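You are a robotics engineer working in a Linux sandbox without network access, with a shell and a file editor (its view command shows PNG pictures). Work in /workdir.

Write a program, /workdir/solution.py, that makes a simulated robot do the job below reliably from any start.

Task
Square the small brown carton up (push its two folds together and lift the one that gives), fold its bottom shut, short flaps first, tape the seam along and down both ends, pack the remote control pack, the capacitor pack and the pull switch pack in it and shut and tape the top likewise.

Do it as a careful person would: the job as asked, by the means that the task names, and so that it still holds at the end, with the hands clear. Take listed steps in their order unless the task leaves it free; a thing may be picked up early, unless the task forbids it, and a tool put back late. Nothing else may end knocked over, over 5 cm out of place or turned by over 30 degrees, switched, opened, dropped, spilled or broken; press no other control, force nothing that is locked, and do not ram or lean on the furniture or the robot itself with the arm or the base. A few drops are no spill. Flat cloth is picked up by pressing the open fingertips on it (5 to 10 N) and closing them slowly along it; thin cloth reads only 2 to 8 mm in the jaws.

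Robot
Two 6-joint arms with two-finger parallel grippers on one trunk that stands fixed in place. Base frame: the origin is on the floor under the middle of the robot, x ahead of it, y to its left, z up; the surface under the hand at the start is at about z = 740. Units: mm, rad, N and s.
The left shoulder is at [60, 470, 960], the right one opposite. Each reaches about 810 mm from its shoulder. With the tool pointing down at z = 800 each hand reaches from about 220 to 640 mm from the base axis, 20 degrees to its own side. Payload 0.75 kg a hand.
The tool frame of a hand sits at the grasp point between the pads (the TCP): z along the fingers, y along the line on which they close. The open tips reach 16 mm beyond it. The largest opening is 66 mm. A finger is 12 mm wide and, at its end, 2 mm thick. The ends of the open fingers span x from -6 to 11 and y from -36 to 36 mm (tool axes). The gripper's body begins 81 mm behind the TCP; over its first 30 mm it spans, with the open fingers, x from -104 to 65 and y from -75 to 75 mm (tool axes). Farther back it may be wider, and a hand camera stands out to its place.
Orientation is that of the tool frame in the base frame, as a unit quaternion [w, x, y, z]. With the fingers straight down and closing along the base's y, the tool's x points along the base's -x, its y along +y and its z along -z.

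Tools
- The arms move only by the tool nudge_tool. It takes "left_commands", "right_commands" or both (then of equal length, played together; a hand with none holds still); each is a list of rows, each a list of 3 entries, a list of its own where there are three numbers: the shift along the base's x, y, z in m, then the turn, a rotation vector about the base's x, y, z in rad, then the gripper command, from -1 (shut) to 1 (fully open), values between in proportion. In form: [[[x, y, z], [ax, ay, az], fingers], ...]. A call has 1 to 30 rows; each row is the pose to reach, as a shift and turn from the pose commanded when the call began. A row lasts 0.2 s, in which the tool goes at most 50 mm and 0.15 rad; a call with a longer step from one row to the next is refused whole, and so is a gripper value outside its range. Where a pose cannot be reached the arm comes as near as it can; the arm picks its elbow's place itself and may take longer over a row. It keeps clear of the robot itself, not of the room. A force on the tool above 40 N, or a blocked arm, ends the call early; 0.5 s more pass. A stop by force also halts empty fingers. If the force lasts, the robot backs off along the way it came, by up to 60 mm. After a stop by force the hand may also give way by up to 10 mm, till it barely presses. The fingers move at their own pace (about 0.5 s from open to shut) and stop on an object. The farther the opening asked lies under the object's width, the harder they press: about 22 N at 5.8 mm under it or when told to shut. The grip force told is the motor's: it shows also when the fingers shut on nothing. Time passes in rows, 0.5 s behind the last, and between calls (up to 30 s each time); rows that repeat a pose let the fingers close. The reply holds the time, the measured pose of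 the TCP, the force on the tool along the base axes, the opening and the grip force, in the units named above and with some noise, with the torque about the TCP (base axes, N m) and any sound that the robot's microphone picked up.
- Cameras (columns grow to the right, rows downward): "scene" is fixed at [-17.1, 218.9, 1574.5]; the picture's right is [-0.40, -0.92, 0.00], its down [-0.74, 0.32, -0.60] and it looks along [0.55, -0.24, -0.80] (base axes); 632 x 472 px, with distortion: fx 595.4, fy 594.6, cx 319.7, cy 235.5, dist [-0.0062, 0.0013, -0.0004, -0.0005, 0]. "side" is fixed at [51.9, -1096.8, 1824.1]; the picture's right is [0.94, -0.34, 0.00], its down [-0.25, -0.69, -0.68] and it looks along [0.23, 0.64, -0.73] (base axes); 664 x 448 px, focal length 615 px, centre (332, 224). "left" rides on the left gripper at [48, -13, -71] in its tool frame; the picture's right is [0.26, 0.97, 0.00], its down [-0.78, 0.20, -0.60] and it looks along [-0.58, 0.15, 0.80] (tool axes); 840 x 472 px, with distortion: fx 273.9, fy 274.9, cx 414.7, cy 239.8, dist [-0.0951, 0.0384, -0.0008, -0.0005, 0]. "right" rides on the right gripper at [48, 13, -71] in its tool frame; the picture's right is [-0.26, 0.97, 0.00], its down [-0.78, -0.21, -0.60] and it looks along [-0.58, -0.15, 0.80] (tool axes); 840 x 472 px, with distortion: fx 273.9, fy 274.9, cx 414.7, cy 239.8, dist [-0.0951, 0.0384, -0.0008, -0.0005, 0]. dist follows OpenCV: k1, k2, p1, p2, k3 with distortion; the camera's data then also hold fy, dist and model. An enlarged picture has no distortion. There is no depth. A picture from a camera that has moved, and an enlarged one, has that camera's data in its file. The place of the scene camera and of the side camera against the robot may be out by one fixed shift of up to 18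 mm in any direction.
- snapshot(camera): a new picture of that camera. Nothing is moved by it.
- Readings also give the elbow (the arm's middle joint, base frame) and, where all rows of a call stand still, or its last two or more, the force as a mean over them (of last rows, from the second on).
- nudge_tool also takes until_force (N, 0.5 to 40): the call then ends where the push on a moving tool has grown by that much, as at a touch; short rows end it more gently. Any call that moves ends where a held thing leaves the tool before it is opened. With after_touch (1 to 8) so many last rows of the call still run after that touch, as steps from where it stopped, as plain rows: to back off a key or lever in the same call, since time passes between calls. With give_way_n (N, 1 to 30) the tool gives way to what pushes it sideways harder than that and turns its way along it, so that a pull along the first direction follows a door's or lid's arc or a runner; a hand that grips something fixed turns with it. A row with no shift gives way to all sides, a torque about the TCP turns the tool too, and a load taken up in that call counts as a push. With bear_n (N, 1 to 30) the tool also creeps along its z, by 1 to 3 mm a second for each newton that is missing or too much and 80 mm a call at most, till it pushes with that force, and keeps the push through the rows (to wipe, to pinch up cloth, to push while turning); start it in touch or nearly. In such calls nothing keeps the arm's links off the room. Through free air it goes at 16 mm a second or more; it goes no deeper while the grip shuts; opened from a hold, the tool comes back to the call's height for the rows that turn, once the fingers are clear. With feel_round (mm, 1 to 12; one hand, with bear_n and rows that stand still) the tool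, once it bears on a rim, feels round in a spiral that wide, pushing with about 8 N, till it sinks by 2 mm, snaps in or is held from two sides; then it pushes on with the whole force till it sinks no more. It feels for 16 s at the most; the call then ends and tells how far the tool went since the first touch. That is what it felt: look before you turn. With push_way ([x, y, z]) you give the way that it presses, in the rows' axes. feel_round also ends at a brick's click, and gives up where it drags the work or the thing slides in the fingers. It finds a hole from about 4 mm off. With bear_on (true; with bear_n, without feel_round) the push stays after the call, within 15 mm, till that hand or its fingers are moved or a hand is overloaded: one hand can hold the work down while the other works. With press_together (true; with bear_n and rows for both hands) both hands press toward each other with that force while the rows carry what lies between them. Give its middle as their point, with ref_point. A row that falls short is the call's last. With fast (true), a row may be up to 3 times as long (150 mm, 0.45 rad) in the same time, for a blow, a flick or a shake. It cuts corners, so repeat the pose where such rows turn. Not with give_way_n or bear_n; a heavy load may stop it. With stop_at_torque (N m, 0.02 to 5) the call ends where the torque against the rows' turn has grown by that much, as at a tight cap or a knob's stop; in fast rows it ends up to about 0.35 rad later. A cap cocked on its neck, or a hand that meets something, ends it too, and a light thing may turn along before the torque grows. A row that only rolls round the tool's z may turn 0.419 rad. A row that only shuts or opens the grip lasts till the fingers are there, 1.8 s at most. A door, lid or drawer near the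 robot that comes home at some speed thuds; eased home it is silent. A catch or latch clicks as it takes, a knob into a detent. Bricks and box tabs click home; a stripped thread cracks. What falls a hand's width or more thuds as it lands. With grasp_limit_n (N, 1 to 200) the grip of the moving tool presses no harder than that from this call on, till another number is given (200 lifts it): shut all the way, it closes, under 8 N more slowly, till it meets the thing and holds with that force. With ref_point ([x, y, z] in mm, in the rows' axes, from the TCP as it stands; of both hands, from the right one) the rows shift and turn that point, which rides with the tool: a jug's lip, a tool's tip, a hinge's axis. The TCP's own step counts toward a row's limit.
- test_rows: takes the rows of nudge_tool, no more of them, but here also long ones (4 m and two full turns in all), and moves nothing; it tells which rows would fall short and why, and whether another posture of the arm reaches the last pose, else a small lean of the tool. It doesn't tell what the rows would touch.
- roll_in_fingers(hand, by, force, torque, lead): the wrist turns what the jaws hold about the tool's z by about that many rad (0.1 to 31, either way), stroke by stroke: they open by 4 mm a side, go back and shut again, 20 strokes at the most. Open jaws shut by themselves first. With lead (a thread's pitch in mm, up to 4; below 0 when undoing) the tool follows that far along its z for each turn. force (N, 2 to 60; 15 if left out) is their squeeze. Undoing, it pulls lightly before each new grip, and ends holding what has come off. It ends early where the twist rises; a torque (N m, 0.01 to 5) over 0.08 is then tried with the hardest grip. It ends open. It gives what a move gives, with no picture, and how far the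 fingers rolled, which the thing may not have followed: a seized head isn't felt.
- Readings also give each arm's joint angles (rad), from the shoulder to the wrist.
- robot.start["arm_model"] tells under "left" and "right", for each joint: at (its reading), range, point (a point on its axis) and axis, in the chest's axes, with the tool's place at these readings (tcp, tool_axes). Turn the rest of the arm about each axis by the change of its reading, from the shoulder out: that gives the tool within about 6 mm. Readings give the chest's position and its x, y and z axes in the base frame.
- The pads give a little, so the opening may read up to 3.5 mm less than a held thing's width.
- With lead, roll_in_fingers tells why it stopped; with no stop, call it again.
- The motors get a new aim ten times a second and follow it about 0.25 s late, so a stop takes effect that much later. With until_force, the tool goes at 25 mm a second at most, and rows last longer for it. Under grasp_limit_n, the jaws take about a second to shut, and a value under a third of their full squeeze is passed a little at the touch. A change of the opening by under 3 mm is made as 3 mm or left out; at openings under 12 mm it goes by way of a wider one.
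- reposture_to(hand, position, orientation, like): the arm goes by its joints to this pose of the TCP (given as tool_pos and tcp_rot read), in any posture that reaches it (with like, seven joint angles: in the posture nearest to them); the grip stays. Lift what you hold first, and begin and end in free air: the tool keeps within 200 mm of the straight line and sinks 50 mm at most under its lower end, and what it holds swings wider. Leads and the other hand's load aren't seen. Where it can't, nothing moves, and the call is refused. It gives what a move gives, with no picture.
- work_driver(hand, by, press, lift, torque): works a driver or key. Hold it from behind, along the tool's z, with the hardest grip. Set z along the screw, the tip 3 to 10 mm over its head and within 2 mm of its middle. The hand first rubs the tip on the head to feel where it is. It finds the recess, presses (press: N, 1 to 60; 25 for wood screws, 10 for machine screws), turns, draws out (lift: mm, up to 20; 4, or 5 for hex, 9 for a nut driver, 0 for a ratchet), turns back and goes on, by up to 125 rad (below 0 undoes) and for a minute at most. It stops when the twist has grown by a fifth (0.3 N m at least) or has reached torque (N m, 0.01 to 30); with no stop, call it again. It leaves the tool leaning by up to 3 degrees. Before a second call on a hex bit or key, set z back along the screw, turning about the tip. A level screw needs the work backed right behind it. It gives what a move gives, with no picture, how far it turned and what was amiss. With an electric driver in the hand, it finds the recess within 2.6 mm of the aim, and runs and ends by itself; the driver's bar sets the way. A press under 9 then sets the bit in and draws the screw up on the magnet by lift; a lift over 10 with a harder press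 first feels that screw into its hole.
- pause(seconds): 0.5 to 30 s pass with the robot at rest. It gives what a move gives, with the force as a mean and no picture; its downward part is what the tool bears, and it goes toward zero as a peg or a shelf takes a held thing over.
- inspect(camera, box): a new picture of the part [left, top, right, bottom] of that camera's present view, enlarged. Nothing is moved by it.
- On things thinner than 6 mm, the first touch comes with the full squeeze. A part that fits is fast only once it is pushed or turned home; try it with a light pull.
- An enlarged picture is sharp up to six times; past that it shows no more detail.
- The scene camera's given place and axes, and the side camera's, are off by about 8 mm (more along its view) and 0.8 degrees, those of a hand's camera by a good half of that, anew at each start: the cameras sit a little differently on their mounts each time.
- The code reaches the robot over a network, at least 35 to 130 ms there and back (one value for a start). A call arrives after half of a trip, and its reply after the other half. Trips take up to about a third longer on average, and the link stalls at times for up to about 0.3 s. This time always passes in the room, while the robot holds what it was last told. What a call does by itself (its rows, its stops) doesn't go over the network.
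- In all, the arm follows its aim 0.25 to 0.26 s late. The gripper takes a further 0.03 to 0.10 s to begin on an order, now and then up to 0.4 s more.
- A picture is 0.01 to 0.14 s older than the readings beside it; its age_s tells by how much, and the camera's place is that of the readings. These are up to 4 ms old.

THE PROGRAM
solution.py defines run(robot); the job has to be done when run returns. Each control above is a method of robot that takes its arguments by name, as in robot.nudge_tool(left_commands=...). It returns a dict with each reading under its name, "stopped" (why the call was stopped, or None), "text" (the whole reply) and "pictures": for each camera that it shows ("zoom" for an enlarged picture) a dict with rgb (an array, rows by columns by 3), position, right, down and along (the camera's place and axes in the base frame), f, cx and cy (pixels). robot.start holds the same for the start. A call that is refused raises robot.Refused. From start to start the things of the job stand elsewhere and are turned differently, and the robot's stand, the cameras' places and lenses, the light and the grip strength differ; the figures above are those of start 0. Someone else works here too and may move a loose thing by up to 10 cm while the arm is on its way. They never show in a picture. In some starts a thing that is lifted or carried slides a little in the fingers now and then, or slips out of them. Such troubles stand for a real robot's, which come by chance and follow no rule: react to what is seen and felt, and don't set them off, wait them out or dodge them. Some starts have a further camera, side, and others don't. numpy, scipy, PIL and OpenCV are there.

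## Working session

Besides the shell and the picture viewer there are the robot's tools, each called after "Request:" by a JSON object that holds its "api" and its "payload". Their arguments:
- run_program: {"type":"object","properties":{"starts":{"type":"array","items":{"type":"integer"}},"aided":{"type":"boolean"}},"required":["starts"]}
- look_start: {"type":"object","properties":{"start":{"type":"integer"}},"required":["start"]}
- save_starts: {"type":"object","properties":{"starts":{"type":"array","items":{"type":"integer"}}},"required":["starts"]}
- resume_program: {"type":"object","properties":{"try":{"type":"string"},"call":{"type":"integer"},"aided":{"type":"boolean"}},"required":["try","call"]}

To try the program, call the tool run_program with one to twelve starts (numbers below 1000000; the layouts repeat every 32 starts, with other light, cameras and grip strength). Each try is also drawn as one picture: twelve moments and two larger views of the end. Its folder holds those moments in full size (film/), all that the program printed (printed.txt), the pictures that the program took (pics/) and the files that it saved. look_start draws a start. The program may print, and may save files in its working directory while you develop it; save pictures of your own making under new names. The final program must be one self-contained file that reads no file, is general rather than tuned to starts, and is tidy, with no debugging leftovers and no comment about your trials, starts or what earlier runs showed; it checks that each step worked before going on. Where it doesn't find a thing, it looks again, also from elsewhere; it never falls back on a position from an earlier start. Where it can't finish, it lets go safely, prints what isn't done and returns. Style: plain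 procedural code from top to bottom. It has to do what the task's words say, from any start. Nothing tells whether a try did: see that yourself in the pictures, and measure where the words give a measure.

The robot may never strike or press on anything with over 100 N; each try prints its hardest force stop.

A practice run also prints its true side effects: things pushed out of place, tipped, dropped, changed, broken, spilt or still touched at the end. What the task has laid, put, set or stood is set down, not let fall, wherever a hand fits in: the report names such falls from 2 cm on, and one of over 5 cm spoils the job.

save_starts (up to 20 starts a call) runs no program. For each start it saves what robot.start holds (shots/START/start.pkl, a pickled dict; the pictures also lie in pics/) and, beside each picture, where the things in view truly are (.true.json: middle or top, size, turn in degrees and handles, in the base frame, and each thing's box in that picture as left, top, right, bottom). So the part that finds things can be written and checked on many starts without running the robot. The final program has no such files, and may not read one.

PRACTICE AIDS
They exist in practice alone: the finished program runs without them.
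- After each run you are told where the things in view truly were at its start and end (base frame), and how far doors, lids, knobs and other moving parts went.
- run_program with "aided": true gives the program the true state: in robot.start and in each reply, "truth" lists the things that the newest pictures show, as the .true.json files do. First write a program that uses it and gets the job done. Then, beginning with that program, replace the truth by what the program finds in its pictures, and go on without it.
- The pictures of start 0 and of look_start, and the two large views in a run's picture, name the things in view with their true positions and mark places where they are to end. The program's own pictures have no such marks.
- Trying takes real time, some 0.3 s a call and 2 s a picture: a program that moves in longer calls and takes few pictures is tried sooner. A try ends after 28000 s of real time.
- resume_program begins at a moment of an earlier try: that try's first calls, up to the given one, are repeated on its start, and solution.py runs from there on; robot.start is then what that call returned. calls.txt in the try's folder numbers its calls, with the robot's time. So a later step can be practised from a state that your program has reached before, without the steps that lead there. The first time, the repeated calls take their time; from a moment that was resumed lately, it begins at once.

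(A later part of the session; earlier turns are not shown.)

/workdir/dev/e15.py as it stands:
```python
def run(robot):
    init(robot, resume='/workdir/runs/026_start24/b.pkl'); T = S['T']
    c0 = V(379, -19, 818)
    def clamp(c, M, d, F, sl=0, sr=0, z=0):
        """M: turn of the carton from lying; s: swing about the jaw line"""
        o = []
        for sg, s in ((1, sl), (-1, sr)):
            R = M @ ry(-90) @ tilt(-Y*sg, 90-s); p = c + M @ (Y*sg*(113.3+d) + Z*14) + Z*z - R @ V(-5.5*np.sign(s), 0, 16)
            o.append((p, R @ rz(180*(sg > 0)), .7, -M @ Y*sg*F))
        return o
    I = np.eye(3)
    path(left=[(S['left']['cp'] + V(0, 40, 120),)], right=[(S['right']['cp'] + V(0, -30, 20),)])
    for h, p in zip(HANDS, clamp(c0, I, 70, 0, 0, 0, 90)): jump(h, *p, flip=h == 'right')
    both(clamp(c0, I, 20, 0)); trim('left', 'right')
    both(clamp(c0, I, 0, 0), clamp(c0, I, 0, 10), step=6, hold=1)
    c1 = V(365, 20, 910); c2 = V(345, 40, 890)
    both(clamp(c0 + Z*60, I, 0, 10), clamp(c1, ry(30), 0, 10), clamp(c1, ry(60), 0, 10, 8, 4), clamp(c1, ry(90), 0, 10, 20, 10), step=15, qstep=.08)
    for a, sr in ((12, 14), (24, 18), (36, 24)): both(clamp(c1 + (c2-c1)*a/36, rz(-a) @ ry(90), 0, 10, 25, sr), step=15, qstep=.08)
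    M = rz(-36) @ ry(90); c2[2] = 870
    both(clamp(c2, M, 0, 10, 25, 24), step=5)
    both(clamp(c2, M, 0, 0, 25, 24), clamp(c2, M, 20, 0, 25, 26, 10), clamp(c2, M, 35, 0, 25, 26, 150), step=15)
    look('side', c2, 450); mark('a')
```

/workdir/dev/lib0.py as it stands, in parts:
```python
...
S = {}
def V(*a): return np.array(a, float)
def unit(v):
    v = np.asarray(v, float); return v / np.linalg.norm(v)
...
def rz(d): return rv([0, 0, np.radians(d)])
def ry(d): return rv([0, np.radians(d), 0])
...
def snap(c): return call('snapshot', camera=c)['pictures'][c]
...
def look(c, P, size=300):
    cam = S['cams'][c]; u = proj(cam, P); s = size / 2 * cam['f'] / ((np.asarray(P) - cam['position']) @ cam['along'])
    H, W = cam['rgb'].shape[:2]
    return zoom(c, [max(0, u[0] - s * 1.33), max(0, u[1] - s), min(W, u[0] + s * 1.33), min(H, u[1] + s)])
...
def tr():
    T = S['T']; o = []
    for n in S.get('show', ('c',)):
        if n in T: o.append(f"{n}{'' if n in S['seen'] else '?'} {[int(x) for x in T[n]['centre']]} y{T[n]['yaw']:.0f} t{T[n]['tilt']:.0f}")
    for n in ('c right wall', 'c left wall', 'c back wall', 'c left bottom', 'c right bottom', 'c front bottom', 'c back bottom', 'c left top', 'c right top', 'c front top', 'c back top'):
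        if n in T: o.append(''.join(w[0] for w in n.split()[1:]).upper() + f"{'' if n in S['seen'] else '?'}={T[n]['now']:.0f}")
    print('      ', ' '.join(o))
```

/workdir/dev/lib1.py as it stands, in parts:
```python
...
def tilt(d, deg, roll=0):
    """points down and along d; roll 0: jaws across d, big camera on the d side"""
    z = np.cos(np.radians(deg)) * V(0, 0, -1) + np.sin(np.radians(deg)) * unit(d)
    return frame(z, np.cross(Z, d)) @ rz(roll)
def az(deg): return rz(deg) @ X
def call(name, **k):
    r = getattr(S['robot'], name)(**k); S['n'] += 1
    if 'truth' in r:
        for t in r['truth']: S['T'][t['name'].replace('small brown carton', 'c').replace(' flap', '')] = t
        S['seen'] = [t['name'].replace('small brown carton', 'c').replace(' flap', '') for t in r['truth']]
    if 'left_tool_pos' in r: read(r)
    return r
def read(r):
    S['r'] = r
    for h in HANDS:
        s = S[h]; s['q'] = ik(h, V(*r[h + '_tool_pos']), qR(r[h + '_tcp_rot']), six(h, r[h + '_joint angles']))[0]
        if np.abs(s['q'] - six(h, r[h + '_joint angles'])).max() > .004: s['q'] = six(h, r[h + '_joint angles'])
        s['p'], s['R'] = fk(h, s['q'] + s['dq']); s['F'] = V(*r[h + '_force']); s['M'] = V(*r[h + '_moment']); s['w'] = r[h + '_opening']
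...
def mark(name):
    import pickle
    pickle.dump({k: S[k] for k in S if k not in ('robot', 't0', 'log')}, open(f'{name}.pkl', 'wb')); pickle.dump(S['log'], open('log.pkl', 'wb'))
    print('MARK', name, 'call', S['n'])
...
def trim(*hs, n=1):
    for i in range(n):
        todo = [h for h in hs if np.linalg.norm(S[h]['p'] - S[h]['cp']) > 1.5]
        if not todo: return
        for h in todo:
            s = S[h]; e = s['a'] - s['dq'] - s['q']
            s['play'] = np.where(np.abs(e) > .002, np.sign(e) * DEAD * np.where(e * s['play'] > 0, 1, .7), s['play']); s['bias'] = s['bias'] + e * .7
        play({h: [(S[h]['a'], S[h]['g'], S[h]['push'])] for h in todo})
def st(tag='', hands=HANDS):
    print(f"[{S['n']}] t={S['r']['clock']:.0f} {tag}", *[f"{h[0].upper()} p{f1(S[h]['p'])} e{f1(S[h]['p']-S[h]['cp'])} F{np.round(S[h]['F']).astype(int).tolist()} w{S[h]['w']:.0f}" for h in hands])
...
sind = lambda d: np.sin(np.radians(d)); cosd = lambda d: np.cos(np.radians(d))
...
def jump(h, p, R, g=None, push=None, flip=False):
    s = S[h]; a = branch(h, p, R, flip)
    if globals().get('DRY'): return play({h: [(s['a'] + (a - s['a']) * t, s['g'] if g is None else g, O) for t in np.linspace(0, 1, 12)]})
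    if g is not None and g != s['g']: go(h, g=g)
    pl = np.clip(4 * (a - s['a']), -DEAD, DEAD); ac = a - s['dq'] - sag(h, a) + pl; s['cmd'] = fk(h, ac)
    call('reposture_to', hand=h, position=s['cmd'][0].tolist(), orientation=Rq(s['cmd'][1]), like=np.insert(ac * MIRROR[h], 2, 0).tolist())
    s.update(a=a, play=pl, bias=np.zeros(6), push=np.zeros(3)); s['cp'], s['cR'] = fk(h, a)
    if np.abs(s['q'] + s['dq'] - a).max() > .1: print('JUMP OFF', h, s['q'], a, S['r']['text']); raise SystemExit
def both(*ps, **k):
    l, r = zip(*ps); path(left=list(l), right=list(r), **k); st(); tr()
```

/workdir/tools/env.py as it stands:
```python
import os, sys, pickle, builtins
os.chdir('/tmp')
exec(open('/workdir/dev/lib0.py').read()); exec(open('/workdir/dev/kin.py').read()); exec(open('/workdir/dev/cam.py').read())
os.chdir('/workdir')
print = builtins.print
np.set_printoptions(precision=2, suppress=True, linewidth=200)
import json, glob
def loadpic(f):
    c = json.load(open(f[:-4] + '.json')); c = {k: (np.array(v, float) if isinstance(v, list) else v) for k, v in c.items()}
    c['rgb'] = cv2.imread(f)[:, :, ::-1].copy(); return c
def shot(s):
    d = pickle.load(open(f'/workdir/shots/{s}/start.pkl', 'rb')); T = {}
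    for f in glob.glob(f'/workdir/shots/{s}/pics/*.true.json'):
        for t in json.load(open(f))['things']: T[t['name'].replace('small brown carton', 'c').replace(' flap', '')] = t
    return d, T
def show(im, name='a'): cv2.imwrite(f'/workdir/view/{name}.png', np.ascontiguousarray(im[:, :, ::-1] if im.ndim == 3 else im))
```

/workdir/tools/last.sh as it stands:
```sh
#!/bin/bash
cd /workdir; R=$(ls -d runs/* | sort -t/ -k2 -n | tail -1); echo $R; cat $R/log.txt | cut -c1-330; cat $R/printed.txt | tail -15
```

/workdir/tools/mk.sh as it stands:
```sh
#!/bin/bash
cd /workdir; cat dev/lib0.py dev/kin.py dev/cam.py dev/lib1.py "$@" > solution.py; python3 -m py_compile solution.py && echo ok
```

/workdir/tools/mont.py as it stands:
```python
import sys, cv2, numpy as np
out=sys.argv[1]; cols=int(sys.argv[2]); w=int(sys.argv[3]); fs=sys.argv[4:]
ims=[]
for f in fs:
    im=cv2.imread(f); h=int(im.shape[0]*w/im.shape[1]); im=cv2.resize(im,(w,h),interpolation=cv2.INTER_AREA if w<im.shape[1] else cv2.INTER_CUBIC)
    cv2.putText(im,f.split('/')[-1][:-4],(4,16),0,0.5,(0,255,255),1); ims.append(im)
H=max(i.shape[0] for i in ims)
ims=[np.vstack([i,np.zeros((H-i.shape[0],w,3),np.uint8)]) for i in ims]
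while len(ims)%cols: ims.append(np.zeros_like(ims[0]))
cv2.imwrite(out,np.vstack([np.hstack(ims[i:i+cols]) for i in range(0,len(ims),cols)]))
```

Request:
{"api": "resume_program", "payload": {"try": "026_start24", "call": 25, "aided": true}}

```text
start 24: the program ran to its end; ended at 78 s after 16 calls; force stops 0; side effects: none; picture: runs/032_start24/film.png
truly, at the start (base frame, mm): small brown carton middle [378.0, 115.0, 742.0], turned -90.0 degrees; remote control pack middle [573.0, -40.0, 755.0], turned -91.0 degrees; small brown carton inside top [333.0, 115.0, 818.0], turned -90.0 degrees; capacitor pack middle [573.0, -215.0, 759.0], turned -88.0 degrees; pull switch pack middle [483.0, -225.0, 757.0], turned -91.0 degrees; small brown carton left bottom flap middle [293.0, 150.0, 748.0], turned to 0.0 degrees (shut 90.0, open 0.0); small brown carton left wall middle [378.0, 150.0, 748.0], turned to 2.0 degrees (shut 90.0, open 0.0); small brown carton front bottom flap middle [289.0, 115.0, 742.0], turned to 0.0 degrees (shut 90.0, open 0.0); small brown carton back bottom flap middle [289.0, -35.0, 751.0], turned to 0.0 degrees (shut 90.0, open 0.0); small brown carton right bottom flap middle [293.0, -70.0, 744.0], turned to -0.0 degrees (shut 90.0, open 0.0); small brown carton back wall middle [378.0, -35.0, 751.0], turned to 178.0 degrees (shut 90.0, open 0.0); small brown carton left top flap middle [463.0, 150.0, 748.0], turned to 0.0 degrees (shut 90.0, open 0.0); small brown carton right wall middle [378.0, -70.0, 744.0], turned to 2.0 degrees (shut 90.0, open 0.0); small brown carton front top flap middle [467.0, 115.0, 742.0], turned to 0.0 degrees (shut 90.0, open 0.0); small brown carton back top flap middle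 [467.0, -35.0, 751.0], turned to 0.0 degrees (shut 90.0, open 0.0); small brown carton right top flap middle [463.0, -70.0, 744.0], turned to -0.0 degrees (shut 90.0, open 0.0)
truly, at the end (base frame, mm): small brown carton middle [257.0, 69.0, 866.0], turned -86.0 degrees; remote control pack middle [573.0, -40.0, 755.0], turned -91.0 degrees; small brown carton inside top [334.0, 74.0, 911.0], turned -86.0 degrees; capacitor pack middle [573.0, -215.0, 759.0], turned -88.0 degrees; pull switch pack middle [483.0, -225.0, 757.0], turned -91.0 degrees; small brown carton right bottom flap middle [335.0, -71.0, 951.0], turned to -0.0 degrees (shut 90.0, open 0.0); small brown carton left bottom flap middle [322.0, 151.0, 951.0], turned to 0.0 degrees (shut 90.0, open 0.0); small brown carton back bottom flap middle [399.0, 11.0, 955.0], turned to 0.1 degrees (shut 90.0, open 0.0); small brown carton right wall middle [335.0, -72.0, 866.0], turned to 63.4 degrees (shut 90.0, open 0.0); small brown carton front bottom flap middle [257.0, 69.0, 955.0], turned to -0.0 degrees (shut 90.0, open 0.0); small brown carton left wall middle [322.0, 151.0, 866.0], turned to 63.4 degrees (shut 90.0, open 0.0); small brown carton back wall middle [399.0, 11.0, 866.0], turned to 116.6 degrees (shut 90.0, open 0.0); small brown carton right top flap middle [335.0, -71.0, 782.0], turned to 0.0 degrees (shut 90.0, open 0.0); small brown carton left top flap middle [322.0, 151.0, 782.0], turned to -0.0 degrees (shut 90.0, open 0.0); small brown carton back top flap middle [399.0, 11.0, 778.0], turned to 0.1 degrees (shut 90.0, open 0.0); small brown carton front top flap middle [258.0, 69.0, 778.0], turned to 0.5 degrees (shut 90.0, open 0.0)
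truly, parts that move: small brown carton left bottom flap turns from 90 (shut) to 0 (open) degrees: 0 at the start, 0 to 0 on the way, 0 at the end; small brown carton left wall turns from 90 (shut) to 0 (open) degrees: 2 at the start, 2 to 90.6 on the way, 63.4 at the end; small brown carton front bottom flap turns from 90 (shut) to 0 (open) degrees: 0 at the start, 0 to 0 on the way, -0 at the end; small brown carton back bottom flap turns from 90 (shut) to 0 (open) degrees: 0 at the start, 0 to 0.1 on the way, 0.1 at the end; small brown carton right bottom flap turns from 90 (shut) to 0 (open) degrees: -0 at the start, -0 to -0 on the way, -0 at the end; small brown carton back wall turns from 90 (shut) to 0 (open) degrees: 178 at the start, 89.4 to 178 on the way, 116.6 at the end; small brown carton left top flap turns from 90 (shut) to 0 (open) degrees: 0 at the start, 0 to 0 on the way, -0 at the end; small brown carton right wall turns from 90 (shut) to 0 (open) degrees: 2 at the start, 2 to 90.6 on the way, 63.4 at the end
```

```bash
cd /workdir; tools/last.sh | sed 's/ LW.*//'
```

```text
runs/032_start24
[31] t=55  L p[376.7, 129.0, 832.3] e[-2.3, -1.3, 0.3] F[-3, 2, 4] w56 R p[377.8, -168.1, 831.3] e[-1.2, 0.2, -0.7] F[-2, -1, 3] w56
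       c [379, -14, 742] y-90 t0 RW=86
[33] t=58  L p[382.5, 111.3, 832.7] e[3.5, 1.0, 0.7] F[-3, 13, 1] w56 R p[379.0, -147.9, 832.3] e[0.0, 0.4, 0.3] F[-3, -13, 1] w56
       c [380, -18, 742] y-90 t0 RW=90
[35] t=67  L p[381.5, 151.6, 910.7] e[2.5, 1.4, 0.4] F[0, 9, -4] w56 R p[380.0, -110.2, 905.2] e[1.0, -0.2, -2.2] F[-1, -9, -6] w56
       c [290, 19, 898] y-90 t89 RW=91
[36] t=68  L p[398.9, 151.0, 905.8] e[-0.1, -0.0, 0.7] F[-4, 10, 0] w56 R p[346.5, -105.5, 899.5] e[1.6, -1.9, -2.4] F[2, -7, -7] w56
       c [285, 40, 892] y-102 t89 RW=91
[37] t=71  L p[398.8, 126.6, 901.1] e[-18.6, -19.9, 2.7] F[-6, 2, 2] w56 R p[309.8, -87.0, 900.3] e[-1.6, 4.3, 3.9] F[2, 2, -5] w56
       c [254, 61, 867] y-83 t90 RW=60
[38] t=73  L p[413.5, 117.4, 894.4] e[-19.3, -19.7, 2.6] F[-6, 3, 2] w56 R p[285.1, -70.6, 897.6] e[5.3, 2.9, 6.1] F[0, -2, -4] w56
       c [257, 70, 866] y-84 t90 RW=58
[39] t=75  L p[414.1, 117.0, 873.9] e[-18.7, -20.1, 2.2] F[-2, 2, 2] w56 R p[284.9, -68.5, 879.6] e[5.1, 5.1, 8.1] F[-1, -2, 2] w56
       c [259, 72, 866] y-84 t90 RW=58
[40] t=78  L p[455.1, 167.9, 1021.4] e[1.7, 2.6, -0.4] F[2, -1, -4] w56 R p[257.2, -100.8, 1025.0] e[-2.1, 1.0, 2.9] F[0, 1, -2] w56
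       c [257, 69, 866] y-86 t90 RW=63
MARK a call 41
```

```bash
cd /workdir; python3 - <<'E'
s=open('dev/e15.py').read()
i=s.index("    for a, sr in")
s=s[:i]+'''    mark('up'); look('side', c1, 400)
    call('pause', seconds=6); st(); tr()
    for a in range(3, 31, 3):
        both(clamp(c1 + (c2-c1)*a/36, rz(-a) @ ry(90), 0, 10, min(25, 20+a/2), 10+a/3), step=15, qstep=.08)
        if a in (12, 18, 24): snap('left')
        if abs(T['c right wall']['now'] - 90) > 8: break
    look('side', c1, 400); snap('left')
'''
open('dev/e16.py','w').write(s)
E
tools/mk.sh dev/e16.py
```

```text
ok
```

Request:
{"api": "resume_program", "payload": {"try": "026_start24", "call": 25, "aided": true}}

```text
start 24: the program ran to its end; ended at 83 s after 25 calls; force stops 0; side effects: spares carton right is still touched; spares carton left is still touched; picture: runs/033_start24/film.png
truly, at the start (base frame, mm): small brown carton middle [378.0, 115.0, 742.0], turned -90.0 degrees; remote control pack middle [573.0, -40.0, 755.0], turned -91.0 degrees; small brown carton inside top [333.0, 115.0, 818.0], turned -90.0 degrees; capacitor pack middle [573.0, -215.0, 759.0], turned -88.0 degrees; pull switch pack middle [483.0, -225.0, 757.0], turned -91.0 degrees; small brown carton left bottom flap middle [293.0, 150.0, 748.0], turned to 0.0 degrees (shut 90.0, open 0.0); small brown carton left wall middle [378.0, 150.0, 748.0], turned to 2.0 degrees (shut 90.0, open 0.0); small brown carton front bottom flap middle [289.0, 115.0, 742.0], turned to 0.0 degrees (shut 90.0, open 0.0); small brown carton back bottom flap middle [289.0, -35.0, 751.0], turned to 0.0 degrees (shut 90.0, open 0.0); small brown carton right bottom flap middle [293.0,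 -70.0, 744.0], turned to -0.0 degrees (shut 90.0, open 0.0); small brown carton back wall middle [378.0, -35.0, 751.0], turned to 178.0 degrees (shut 90.0, open 0.0); small brown carton left top flap middle [463.0, 150.0, 748.0], turned to 0.0 degrees (shut 90.0, open 0.0); small brown carton right wall middle [378.0, -70.0, 744.0], turned to 2.0 degrees (shut 90.0, open 0.0); small brown carton front top flap middle [467.0, 115.0, 742.0], turned to 0.0 degrees (shut 90.0, open 0.0); small brown carton back top flap middle [467.0, -35.0, 751.0], turned to 0.0 degrees (shut 90.0, open 0.0); small brown carton right top flap middle [463.0, -70.0, 744.0], turned to -0.0 degrees (shut 90.0, open 0.0)
truly, at the end (base frame, mm): small brown carton middle [322.0, 35.0, 868.0], turned -143.0 degrees; remote control pack middle [573.0, -40.0, 755.0], turned -91.0 degrees; small brown carton inside top [368.0, -26.0, 913.0], turned -143.0 degrees; capacitor pack middle [573.0, -215.0, 759.0], turned -88.0 degrees; pull switch pack middle [483.0, -225.0, 757.0], turned -91.0 degrees; small brown carton right wall middle [303.0, -65.0, 869.0], turned to 119.4 degrees (shut 90.0, open 0.0); small brown carton right bottom flap middle [304.0, -64.0, 954.0], turned to -0.0 degrees (shut 90.0, open 0.0); small brown carton left wall middle [480.0, 71.0, 866.0], turned to 119.4 degrees (shut 90.0, open 0.0); small brown carton left bottom flap middle [481.0, 72.0, 951.0], turned to 0.0 degrees (shut 90.0, open 0.0); small brown carton right top flap middle [303.0, -66.0, 784.0], turned to 0.0 degrees (shut 90.0, open 0.0); small brown carton front bottom flap middle [322.0, 36.0, 957.0], turned to -0.0 degrees (shut 90.0, open 0.0); small brown carton left top flap middle [480.0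, 70.0, 781.0], turned to -0.0 degrees (shut 90.0, open 0.0); small brown carton back wall middle [462.0, -28.0, 868.0], turned to 60.6 degrees (shut 90.0, open 0.0); small brown carton front top flap middle [321.0, 33.0, 779.0], turned to 0.6 degrees (shut 90.0, open 0.0); small brown carton back bottom flap middle [462.0, -27.0, 957.0], turned to 0.0 degrees (shut 90.0, open 0.0); small brown carton back top flap middle [461.0, -29.0, 779.0], turned to 0.0 degrees (shut 90.0, open 0.0)
truly, parts that move: small brown carton left bottom flap turns from 90 (shut) to 0 (open) degrees: 0 at the start, 0 to 0 on the way, 0 at the end; small brown carton left wall turns from 90 (shut) to 0 (open) degrees: 2 at the start, 2 to 119.4 on the way, 119.4 at the end; small brown carton front bottom flap turns from 90 (shut) to 0 (open) degrees: 0 at the start, 0 to 0 on the way, -0 at the end; small brown carton back bottom flap turns from 90 (shut) to 0 (open) degrees: 0 at the start, 0 to 0 on the way, 0 at the end; small brown carton right bottom flap turns from 90 (shut) to 0 (open) degrees: -0 at the start, -0 to -0 on the way, -0 at the end; small brown carton back wall turns from 90 (shut) to 0 (open) degrees: 178 at the start, 60.6 to 178 on the way, 60.6 at the end; small brown carton left top flap turns from 90 (shut) to 0 (open) degrees: 0 at the start, 0 to 0 on the way, -0 at the end; small brown carton right wall turns from 90 (shut) to 0 (open) degrees: 2 at the start, 2 to 119.4 on the way, 119.4 at the end
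```

```bash
cd /workdir; tools/last.sh | sed 's/ LW.*//' | tail -n +6; R=$(ls -d runs/* | tail -1); python3 tools/mont.py view/a.png 3 520 $(ls $R/pics/*.png | tail -5)
```

```text
[35] t=67  L p[382.6, 152.0, 910.4] e[3.6, 1.8, 0.1] F[-1, 10, -4] w56 R p[380.0, -109.7, 906.1] e[1.0, 0.3, -1.2] F[-2, -10, -6] w56
       c [290, 19, 901] y-91 t89 RW=91
MARK up call 35
[37] t=74  L p[383.8, 151.3, 912.6] e[4.8, 1.1, 2.3] F[-1, 10, -5] w56 R p[382.3, -110.3, 908.1] e[3.3, -0.3, 0.8] F[0, -10, -4] w56
       c [293, 19, 902] y-91 t89 RW=91
[38] t=75  L p[383.5, 149.5, 909.4] e[-0.6, -1.4, 0.3] F[-5, 10, 2] w56 R p[373.6, -111.8, 903.4] e[3.1, -2.8, -2.6] F[5, -7, -6] w56
       c [291, 22, 897] y-94 t90 RW=91
[39] t=76  L p[389.6, 149.8, 908.2] e[0.4, -1.5, 0.4] F[-4, 10, 1] w56 R p[364.3, -110.8, 901.3] e[2.3, -3.3, -3.4] F[5, -8, -6] w56
       c [289, 28, 896] y-97 t90 RW=91
[40] t=77  L p[395.5, 150.5, 906.3] e[1.3, -0.9, -0.3] F[-4, 9, 0] w56 R p[354.2, -108.1, 900.7] e[0.8, -2.4, -2.5] F[3, -7, -6] w56
       c [286, 34, 894] y-100 t90 RW=91
[41] t=78  L p[400.3, 151.2, 904.7] e[1.3, 0.2, -0.4] F[-4, 10, 2] w56 R p[346.8, -105.1, 899.5] e[1.9, -1.5, -2.4] F[2, -7, -6] w56
       c [287, 40, 893] y-103 t89 RW=91
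[43] t=79  L p[404.1, 150.7, 904.0] e[0.2, 0.3, 0.6] F[-3, 10, 1] w56 R p[337.7, -103.0, 897.4] e[1.2, -2.0, -3.1] F[3, -6, -6] w56
       c [285, 45, 890] y-106 t89 RW=91
[44] t=80  L p[409.6, 150.5, 901.8] e[1.1, 1.1, 0.1] F[-2, 10, 1] w56 R p[329.3, -98.8, 896.8] e[1.2, -0.6, -2.3] F[0, -6, -6] w56
       c [284, 52, 889] y-109 t89 RW=91
[46] t=81  L p[414.1, 149.2, 900.4] e[1.0, 1.1, 0.3] F[-2, 10, 2] w56 R p[321.1, -95.7, 893.7] e[1.3, -0.8, -4.1] F[1, -5, -7] w56
       c [284, 57, 877] y-112 t90 RW=91
[47] t=82  L p[401.9, 130.0, 899.8] e[-15.5, -16.5, 1.4] F[-6, 4, 1] w56 R p[310.8, -87.1, 899.1] e[-0.7, 4.2, 2.7] F[3, 2, -5] w56
       c [321, 35, 868] y-143 t90 RW=119
```

View /workdir/view/a.png

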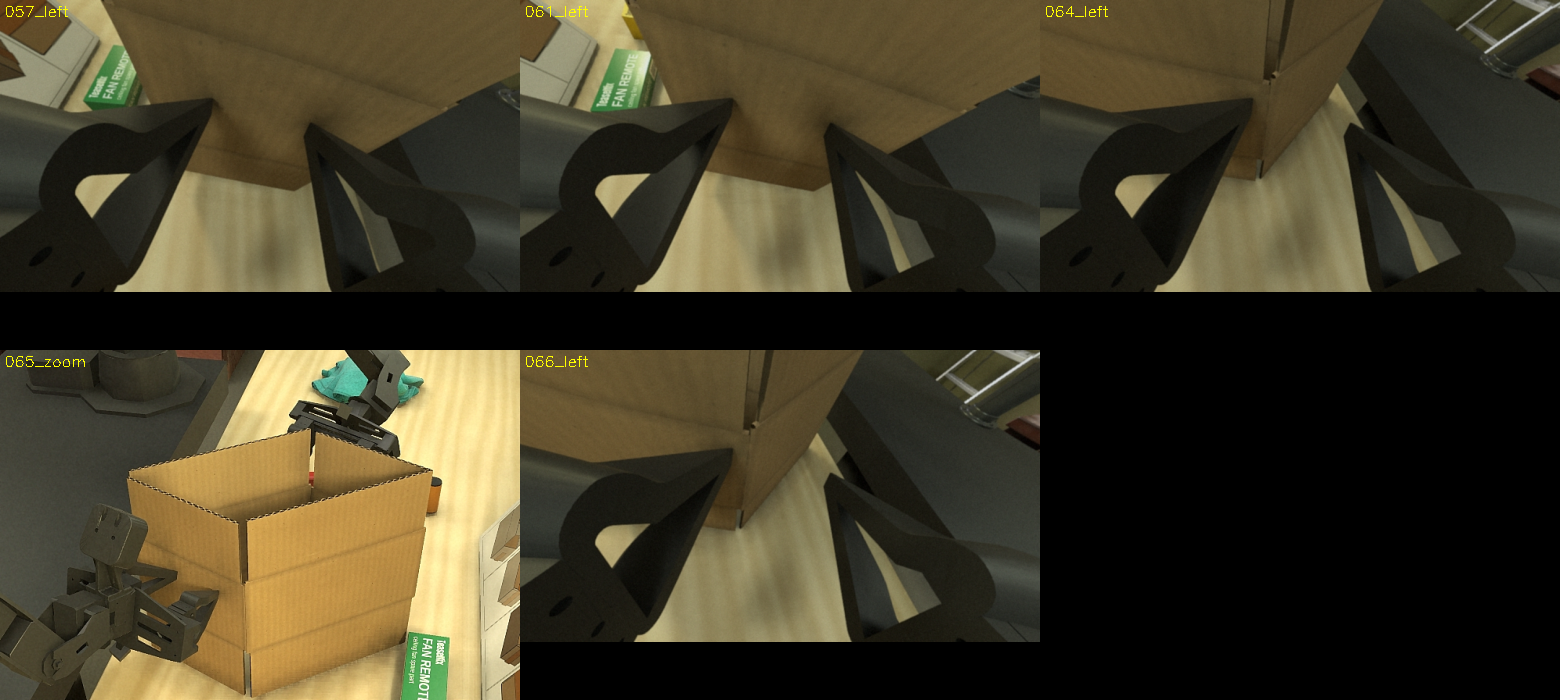

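```bash
cd /workdir
python3 - <<'E'
s=open('dev/e15.py').read()
i=s.index("    c1 = V(365")
s=s[:i]+'''    c1 = V(365, 20, 870); c2 = V(345, 40, 870)
    both(*[clamp(V(*(c0 + (c1-c0)*a/90)[:2], 752 + 78*cosd(a) + 127*sind(a)), ry(a), 0, 10, max(0, a-45)*.5, max(0, a-45)*.3) for a in range(0, 91, 15)], clamp(c1, ry(90), 0, 8, 25, 14), step=15, qstep=.08)
    for a, sr in ((12, 16), (24, 20), (36, 24)): both(clamp(c1 + (c2-c1)*a/36, rz(-a) @ ry(90), 0, 8, 25, sr), step=15, qstep=.08)
    M = rz(-36) @ ry(90)
    both(clamp(c2, M, 0, 0, 25, 24), clamp(c2, M, 20, 0, 25, 26, 10), clamp(c2, M, 35, 0, 25, 26, 150), step=15)
    mark('a')
    def carton():
        l, r = V(*T['c left wall']['centre']), V(*T['c right wall']['centre']); t = unit((l - r) * V(1, 1, 0)); return (l + r) / 2, t, np.cross(Z, t)
    c, t, k = carton(); print(c, t)
    def tip(sg, ang, r, up=0):
        """outer face of a short flap"""
        P = c + t*sg*110 + Z*47.5 + r*(Z*cosd(ang) - t*sg*sind(ang)) + (5 + up)*(Z*sind(ang) + t*sg*cosd(ang))
        R = tilt(-t*sg, 15, 90*sg); return (P - R @ V(0, 0, 16), R, -1)
    for h, sg in (('left', 1), ('right', -1)): jump(h, *tip(sg, 0, 100, 30))
    both([tip(sg, 0, 45, 22) for sg in (1, -1)]); trim('left', 'right'); S['show'] = ('c',)
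    a0 = 0
    for top, wait in ((90, 0), (90, 5), (110, 0), (135, 0), (135, 5)):
        both(*[[tip(sg, a, 45) for sg in (1, -1)] for a in np.linspace(a0, top, 7)], step=12)
        if wait: call('pause', seconds=wait); tr()
        if top == 135 and wait: look('side', c, 400)
        both(*[[tip(sg, a, 45) for sg in (1, -1)] for a in np.linspace(top, 20, 5)], step=15); a0 = 20
    call('pause', seconds=5); tr(); mark('b')
'''
open('dev/e16.py','w').write(s)
E
python3 - <<'E'
import re
s=open('/workdir/dev/e16.py').read().replace("l, r = V(*T['c left wall']['centre']), V(*T['c right wall']['centre'])","l, r = V(345,40,866)+az(54)*112, V(345,40,866)-az(54)*112")
open('/tmp/d.py','w').write(s)
E
python3 tools/dry.py /tmp/d.py | tail -n +6 | head -12; tools/mk.sh dev/e16.py
```

```text
L150 n38 gap 263 | l tab 27 D 336..375 J4 -115>-95 J5 56..81 J6 72>-38 | r tab 27 D 351..362 J4 -70>-72 J5 -84..-65 J6 -74>29 
L150 n6 gap 260 | l tab 68 D 357..403 J4 -92>-79 J5 58..66 J6 -39>-45 | r tab 89 D 305..352 J4 -69>-49 J5 -63..-58 J6 27>18 
L150 n8 gap 260 | l tab 68 D 412..459 J4 -77>-69 J5 67..76 J6 -46>-50 | r tab 93 D 272..298 J4 -45>-20 J5 -57..-50 J6 16>8 
L150 n9 gap 259 | l tab 68 D 465..514 J4 -68>-61 J5 78..88 J6 -51>-55 | r tab 99 D 269..273 J4 -16>16 J5 -49..-42 J6 6>-7 
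L150 n13 gap 260 | l tab 68 D 514..544 J4 -61>-61 J5 88..102 J6 -55>-72 | r tab 105 D 256..284 J4 16>69 J5 -42..-13 J6 -7>-62 
-- mark a
[345.  40. 866.] [0.59 0.81 0.  ]
L29 n12 gap 272 | l tab 190 D 544..550 J4 -61>-15 J5 94..102 J6 -72>-179 LIMIT left [-0.59  0.45  1.06 -0.26  1.64 -3.12] 550
L29 n12 gap 188 | r tab 208 D 284..466 J4 69>-3 J5 -13..69 J6 -62>-79 
L150 n2 gap 172 | l tab 196 D 526..537 J4 -15>-15 J5 84..89 J6 -178>-177 | r tab 206 D 444..455 J4 -3>-3 J5 60..64 J6 -79>-79 LIMIT left [-0.6   0.46  1.24 -0.26  1.46 -3.09] 526
L150 n8 gap 28 | l tab 194 D 515..526 J4 -15>-15 J5 75..83 J6 -178>-183 | r tab 196 D 454..495 J4 -3>-3 J5 59..63 J6 -79>-80 LIMIT left [-0.75  0.5   1.31 -0.27  1.32 -3.2 ] 515
L150 n5 gap 28 | l tab 194 D 515..526 J4 -15>-15 J5 75..82 J6 -183>-181 | r tab 196 D 477..495 J4 -3>-3 J5 59..63 J6 -80>-80 LIMIT left [-0.68  0.46  1.24 -0.26  1.44 -3.16] 526
ok
```

```bash
cd /workdir; sed -i 's/tilt(-t\*sg, 15, 90\*sg)/tilt(-t*sg, 18, -90)/' dev/e16.py; python3 - <<'E'
s=open('/workdir/dev/e16.py').read().replace("l, r = V(*T['c left wall']['centre']), V(*T['c right wall']['centre'])","l, r = V(345,40,866)+az(54)*112, V(345,40,866)-az(54)*112")
open('/tmp/d.py','w').write(s)
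E
python3 tools/dry.py /tmp/d.py | tail -n +13 | head -4; tools/mk.sh dev/e16.py
```

```text
L29 n12 gap 278 | l tab 190 D 544..549 J4 -61>-18 J5 94..102 J6 -72>3 
L29 n12 gap 200 | r tab 209 D 284..455 J4 69>-4 J5 -13..65 J6 -62>-78 
L150 n2 gap 184 | l tab 196 D 525..536 J4 -18>-18 J5 84..89 J6 4>5 | r tab 207 D 434..444 J4 -4>-4 J5 55..60 J6 -78>-78 
L150 n8 gap 40 | l tab 195 D 513..525 J4 -18>-19 J5 75..83 J6 4>-1 | r tab 195 D 443..484 J4 -4>-3 J5 54..58 J6 -78>-80 
ok
```

Request:
{"api": "resume_program", "payload": {"try": "026_start24", "call": 25, "aided": true}}

```text
start 24: the program ran to its end; ended at 126 s after 34 calls; force stops 0; side effects: none; picture: runs/034_start24/film.png
truly, at the start (base frame, mm): small brown carton middle [378.0, 115.0, 742.0], turned -90.0 degrees; remote control pack middle [573.0, -40.0, 755.0], turned -91.0 degrees; small brown carton inside top [333.0, 115.0, 818.0], turned -90.0 degrees; capacitor pack middle [573.0, -215.0, 759.0], turned -88.0 degrees; pull switch pack middle [483.0, -225.0, 757.0], turned -91.0 degrees; small brown carton left bottom flap middle [293.0, 150.0, 748.0], turned to 0.0 degrees (shut 90.0, open 0.0); small brown carton left wall middle [378.0, 150.0, 748.0], turned to 2.0 degrees (shut 90.0, open 0.0); small brown carton front bottom flap middle [289.0, 115.0, 742.0], turned to 0.0 degrees (shut 90.0, open 0.0); small brown carton back bottom flap middle [289.0, -35.0, 751.0], turned to 0.0 degrees (shut 90.0, open 0.0); small brown carton right bottom flap middle [293.0, -70.0, 744.0], turned to -0.0 degrees (shut 90.0, open 0.0); small brown carton back wall middle [378.0, -35.0, 751.0], turned to 178.0 degrees (shut 90.0, open 0.0); small brown carton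 left top flap middle [463.0, 150.0, 748.0], turned to 0.0 degrees (shut 90.0, open 0.0); small brown carton right wall middle [378.0, -70.0, 744.0], turned to 2.0 degrees (shut 90.0, open 0.0); small brown carton front top flap middle [467.0, 115.0, 742.0], turned to 0.0 degrees (shut 90.0, open 0.0); small brown carton back top flap middle [467.0, -35.0, 751.0], turned to 0.0 degrees (shut 90.0, open 0.0); small brown carton right top flap middle [463.0, -70.0, 744.0], turned to -0.0 degrees (shut 90.0, open 0.0)
truly, at the end (base frame, mm): small brown carton middle [215.0, 43.0, 866.0], turned -70.0 degrees; remote control pack middle [573.0, -40.0, 755.0], turned -91.0 degrees; small brown carton inside top [287.0, 69.0, 911.0], turned -70.0 degrees; capacitor pack middle [573.0, -215.0, 759.0], turned -88.0 degrees; pull switch pack middle [483.0, -225.0, 757.0], turned -91.0 degrees; small brown carton right bottom flap middle [315.0, -4.0, 925.0], turned to 71.8 degrees (shut 90.0, open 0.0); small brown carton left bottom flap middle [261.0, 137.0, 924.0], turned to 73.5 degrees (shut 90.0, open 0.0); small brown carton right wall middle [326.0, -39.0, 866.0], turned to 88.0 degrees (shut 90.0, open 0.0); small brown carton left wall middle [250.0, 172.0, 866.0], turned to 88.0 degrees (shut 90.0, open 0.0); small brown carton front bottom flap middle [214.0, 42.0, 955.0], turned to -1.5 degrees (shut 90.0, open 0.0); small brown carton back bottom flap middle [362.0, 90.0, 955.0], turned to -1.5 degrees (shut 90.0, open 0.0); small brown carton back wall middle [361.0, 90.0, 866.0], turned to 92.0 degrees (shut 90.0, open 0.0); small brown carton right top flap middle [326.0, -39.0, 782.0], turned to -0.0 degrees (shut 90.0, open 0.0); small brown carton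 left top flap middle [250.0, 172.0, 782.0], turned to -0.0 degrees (shut 90.0, open 0.0); small brown carton front top flap middle [216.0, 43.0, 778.0], turned to 1.9 degrees (shut 90.0, open 0.0); small brown carton back top flap middle [361.0, 90.0, 778.0], turned to 0.3 degrees (shut 90.0, open 0.0)
truly, parts that move: small brown carton left bottom flap turns from 90 (shut) to 0 (open) degrees: 0 at the start, 0 to 124.4 on the way, 73.5 at the end; small brown carton left wall turns from 90 (shut) to 0 (open) degrees: 2 at the start, 2 to 90.2 on the way, 88 at the end; small brown carton front bottom flap turns from 90 (shut) to 0 (open) degrees: 0 at the start, -1.7 to 0 on the way, -1.5 at the end; small brown carton back bottom flap turns from 90 (shut) to 0 (open) degrees: 0 at the start, -1.5 to 0 on the way, -1.5 at the end; small brown carton right bottom flap turns from 90 (shut) to 0 (open) degrees: -0 at the start, -0 to 121.7 on the way, 71.8 at the end; small brown carton back wall turns from 90 (shut) to 0 (open) degrees: 178 at the start, 89.8 to 178 on the way, 92 at the end; small brown carton left top flap turns from 90 (shut) to 0 (open) degrees: 0 at the start, 0 to 0 on the way, -0 at the end; small brown carton right wall turns from 90 (shut) to 0 (open) degrees: 2 at the start, 2 to 90.2 on the way, 88 at the end
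```

```bash
cd /workdir; tools/last.sh | sed 's/ LW.* LB/ LB/; s/ LT.*//' | tail -n +6; R=$(ls -d runs/* | tail -1); python3 tools/mont.py view/a.png 2 520 $(ls $R/pics/*.png | tail -1) $(ls $R/film/*.png | tail -1)
```

```text
[35] t=67  L p[372.7, 141.1, 875.2] e[-6.3, -9.0, 3.4] F[-3, 2, 1] w56 R p[371.3, -98.9, 871.4] e[-7.7, 11.2, 2.9] F[-5, -3, 2] w56
       c [226, 12, 866] y-63 t90 RW=71 LB=-0 RB=-0 FB=0 BB=-0
[36] t=69  L p[388.1, 138.5, 873.6] e[-10.9, -12.5, 1.8] F[-6, 2, 0] w56 R p[340.7, -97.1, 872.1] e[-4.2, 6.5, 3.0] F[4, 2, -6] w56
       c [219, 24, 866] y-67 t90 RW=72 LB=-0 RB=-0 FB=0 BB=-0
[37] t=71  L p[403.4, 131.3, 874.1] e[-13.9, -15.2, 2.3] F[-6, 1, 2] w56 R p[310.8, -87.5, 874.6] e[-0.7, 3.8, 4.3] F[2, 3, -5] w56
       c [214, 44, 866] y-70 t90 RW=72 LB=-0 RB=-0 FB=0 BB=-0
[38] t=74  L p[417.3, 119.9, 874.3] e[-15.5, -17.1, 2.6] F[-6, 2, 2] w56 R p[283.8, -70.8, 876.6] e[4.0, 2.7, 5.2] F[0, -2, -4] w56
       c [211, 68, 866] y-72 t90 RW=72 LB=-0 RB=-0 FB=0 BB=-0
[39] t=77  L p[456.5, 166.9, 1018.2] e[3.1, 1.6, -3.6] F[2, -1, -3] w56 R p[258.2, -100.0, 1022.8] e[-1.1, 1.8, 0.7] F[-1, 1, -3] w56
       c [211, 68, 866] y-72 t90 RW=72 LB=-0 RB=-0 FB=0 BB=-0
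MARK a call 39
[288.   68.5 866. ] [-0.30412653  0.95263164  0.        ]
[44] t=85  L p[244.8, 206.5, 971.4] e[0.0, 2.8, -2.3] F[1, 0, 3] w0 R p[332.2, -64.9, 974.2] e[1.0, 1.8, 0.5] F[0, 2, 3] w0
       c [211, 68, 866] y-72 t90 RW=72 LB=-0 RB=-0 FB=0 BB=-0
[46] t=88  L p[268.4, 133.4, 936.8] e[1.7, -1.7, 3.1] F[0, 1, 7] w0 R p[323.5, -6.6, 938.5] e[14.3, -8.5, 4.8] F[3, -2, 8] w0
       c [220, 40, 866] y-70 t90 RW=87 LB=81 RB=80 FB=-2 BB=-2
[47] t=90  L p[254.4, 168.4, 974.2] e[-1.9, 0.6, 1.5] F[4, -4, -1] w0 R p[320.5, -32.5, 970.1] e[0.8, -1.7, -2.6] F[6, 8, 1] w0
       c [214, 42, 866] y-71 t90 RW=89 LB=40 RB=40 FB=-2 BB=-2
[48] t=92  L p[268.3, 132.6, 937.1] e[1.6, -2.5, 3.4] F[1, 0, 6] w0 R p[313.4, -0.3, 940.2] e[4.2, -2.1, 6.5] F[1, 0, 6] w0
       c [216, 42, 866] y-71 t90 RW=88 LB=81 RB=79 FB=-2 BB=-2
       c [216, 42, 866] y-71 t90 RW=88 LB=82 RB=81 FB=-2 BB=-2
[50] t=99  L p[255.3, 165.3, 974.7] e[-1.0, -2.5, 2.0] F[3, -5, 1] w0 R p[318.9, -31.3, 970.2] e[-0.8, -0.5, -2.5] F[6, 7, 0] w0
       c [215, 42, 866] y-71 t90 RW=88 LB=47 RB=46 FB=-2 BB=-2
[51] t=101  L p[265.7, 132.6, 921.6] e[-0.7, -3.5, 3.6] F[0, -2, 5] w0 R p[311.5, 2.0, 925.1] e[2.0, 1.1, 7.1] F[2, 2, 6] w0
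       c [215, 44, 866] y-70 t90 RW=88 LB=100 RB=97 FB=-2 BB=-2
[52] t=104  L p[255.5, 165.1, 973.9] e[-0.8, -2.7, 1.2] F[3, -4, 1] w0 R p[318.5, -32.4, 971.4] e[-1.2, -1.6, -1.3] F[6, 8, 0] w0
       c [214, 44, 866] y-71 t90 RW=88 LB=52 RB=50 FB=-2 BB=-2
[53] t=107  L p[263.6, 138.8, 903.9] e[-0.2, -5.5, 3.5] F[2, -3, 4] w0 R p[310.6, -4.4, 909.5] e[-1.6, 2.9, 9.1] F[1, 4, 6] w0
       c [214, 43, 866] y-70 t90 RW=88 LB=123 RB=118 FB=-2 BB=-2
[54] t=109  L p[255.5, 167.0, 975.0] e[-0.8, -0.8, 2.3] F[2, -4, 0] w0 R p[319.8, -30.3, 971.0] e[0.1, 0.5, -1.7] F[5, 7, 0] w0
       c [215, 44, 866] y-70 t90 RW=88 LB=63 RB=61 FB=-2 BB=-2
[55] t=112  L p[263.3, 139.1, 905.4] e[-0.5, -5.2, 5.0] F[0, -2, 6] w0 R p[310.4, -3.6, 906.9] e[-1.8, 3.7, 6.4] F[2, 4, 5] w0
       c [215, 43, 866] y-70 t90 RW=88 LB=122 RB=120 FB=-2 BB=-2
       c [215, 43, 866] y-70 t90 RW=88 LB=124 RB=122 FB=-2 BB=-2
[58] t=121  L p[253.1, 165.2, 974.5] e[-3.2, -2.6, 1.8] F[4, -5, 0] w0 R p[319.8, -32.7, 970.5] e[0.1, -1.9, -2.2] F[3, 6, -1] w0
       c [215, 43, 866] y-70 t90 RW=88 LB=74 RB=72 FB=-2 BB=-2
       c [215, 43, 866] y-70 t90 RW=88 LB=74 RB=72 FB=-2 BB=-2
MARK b call 59
```

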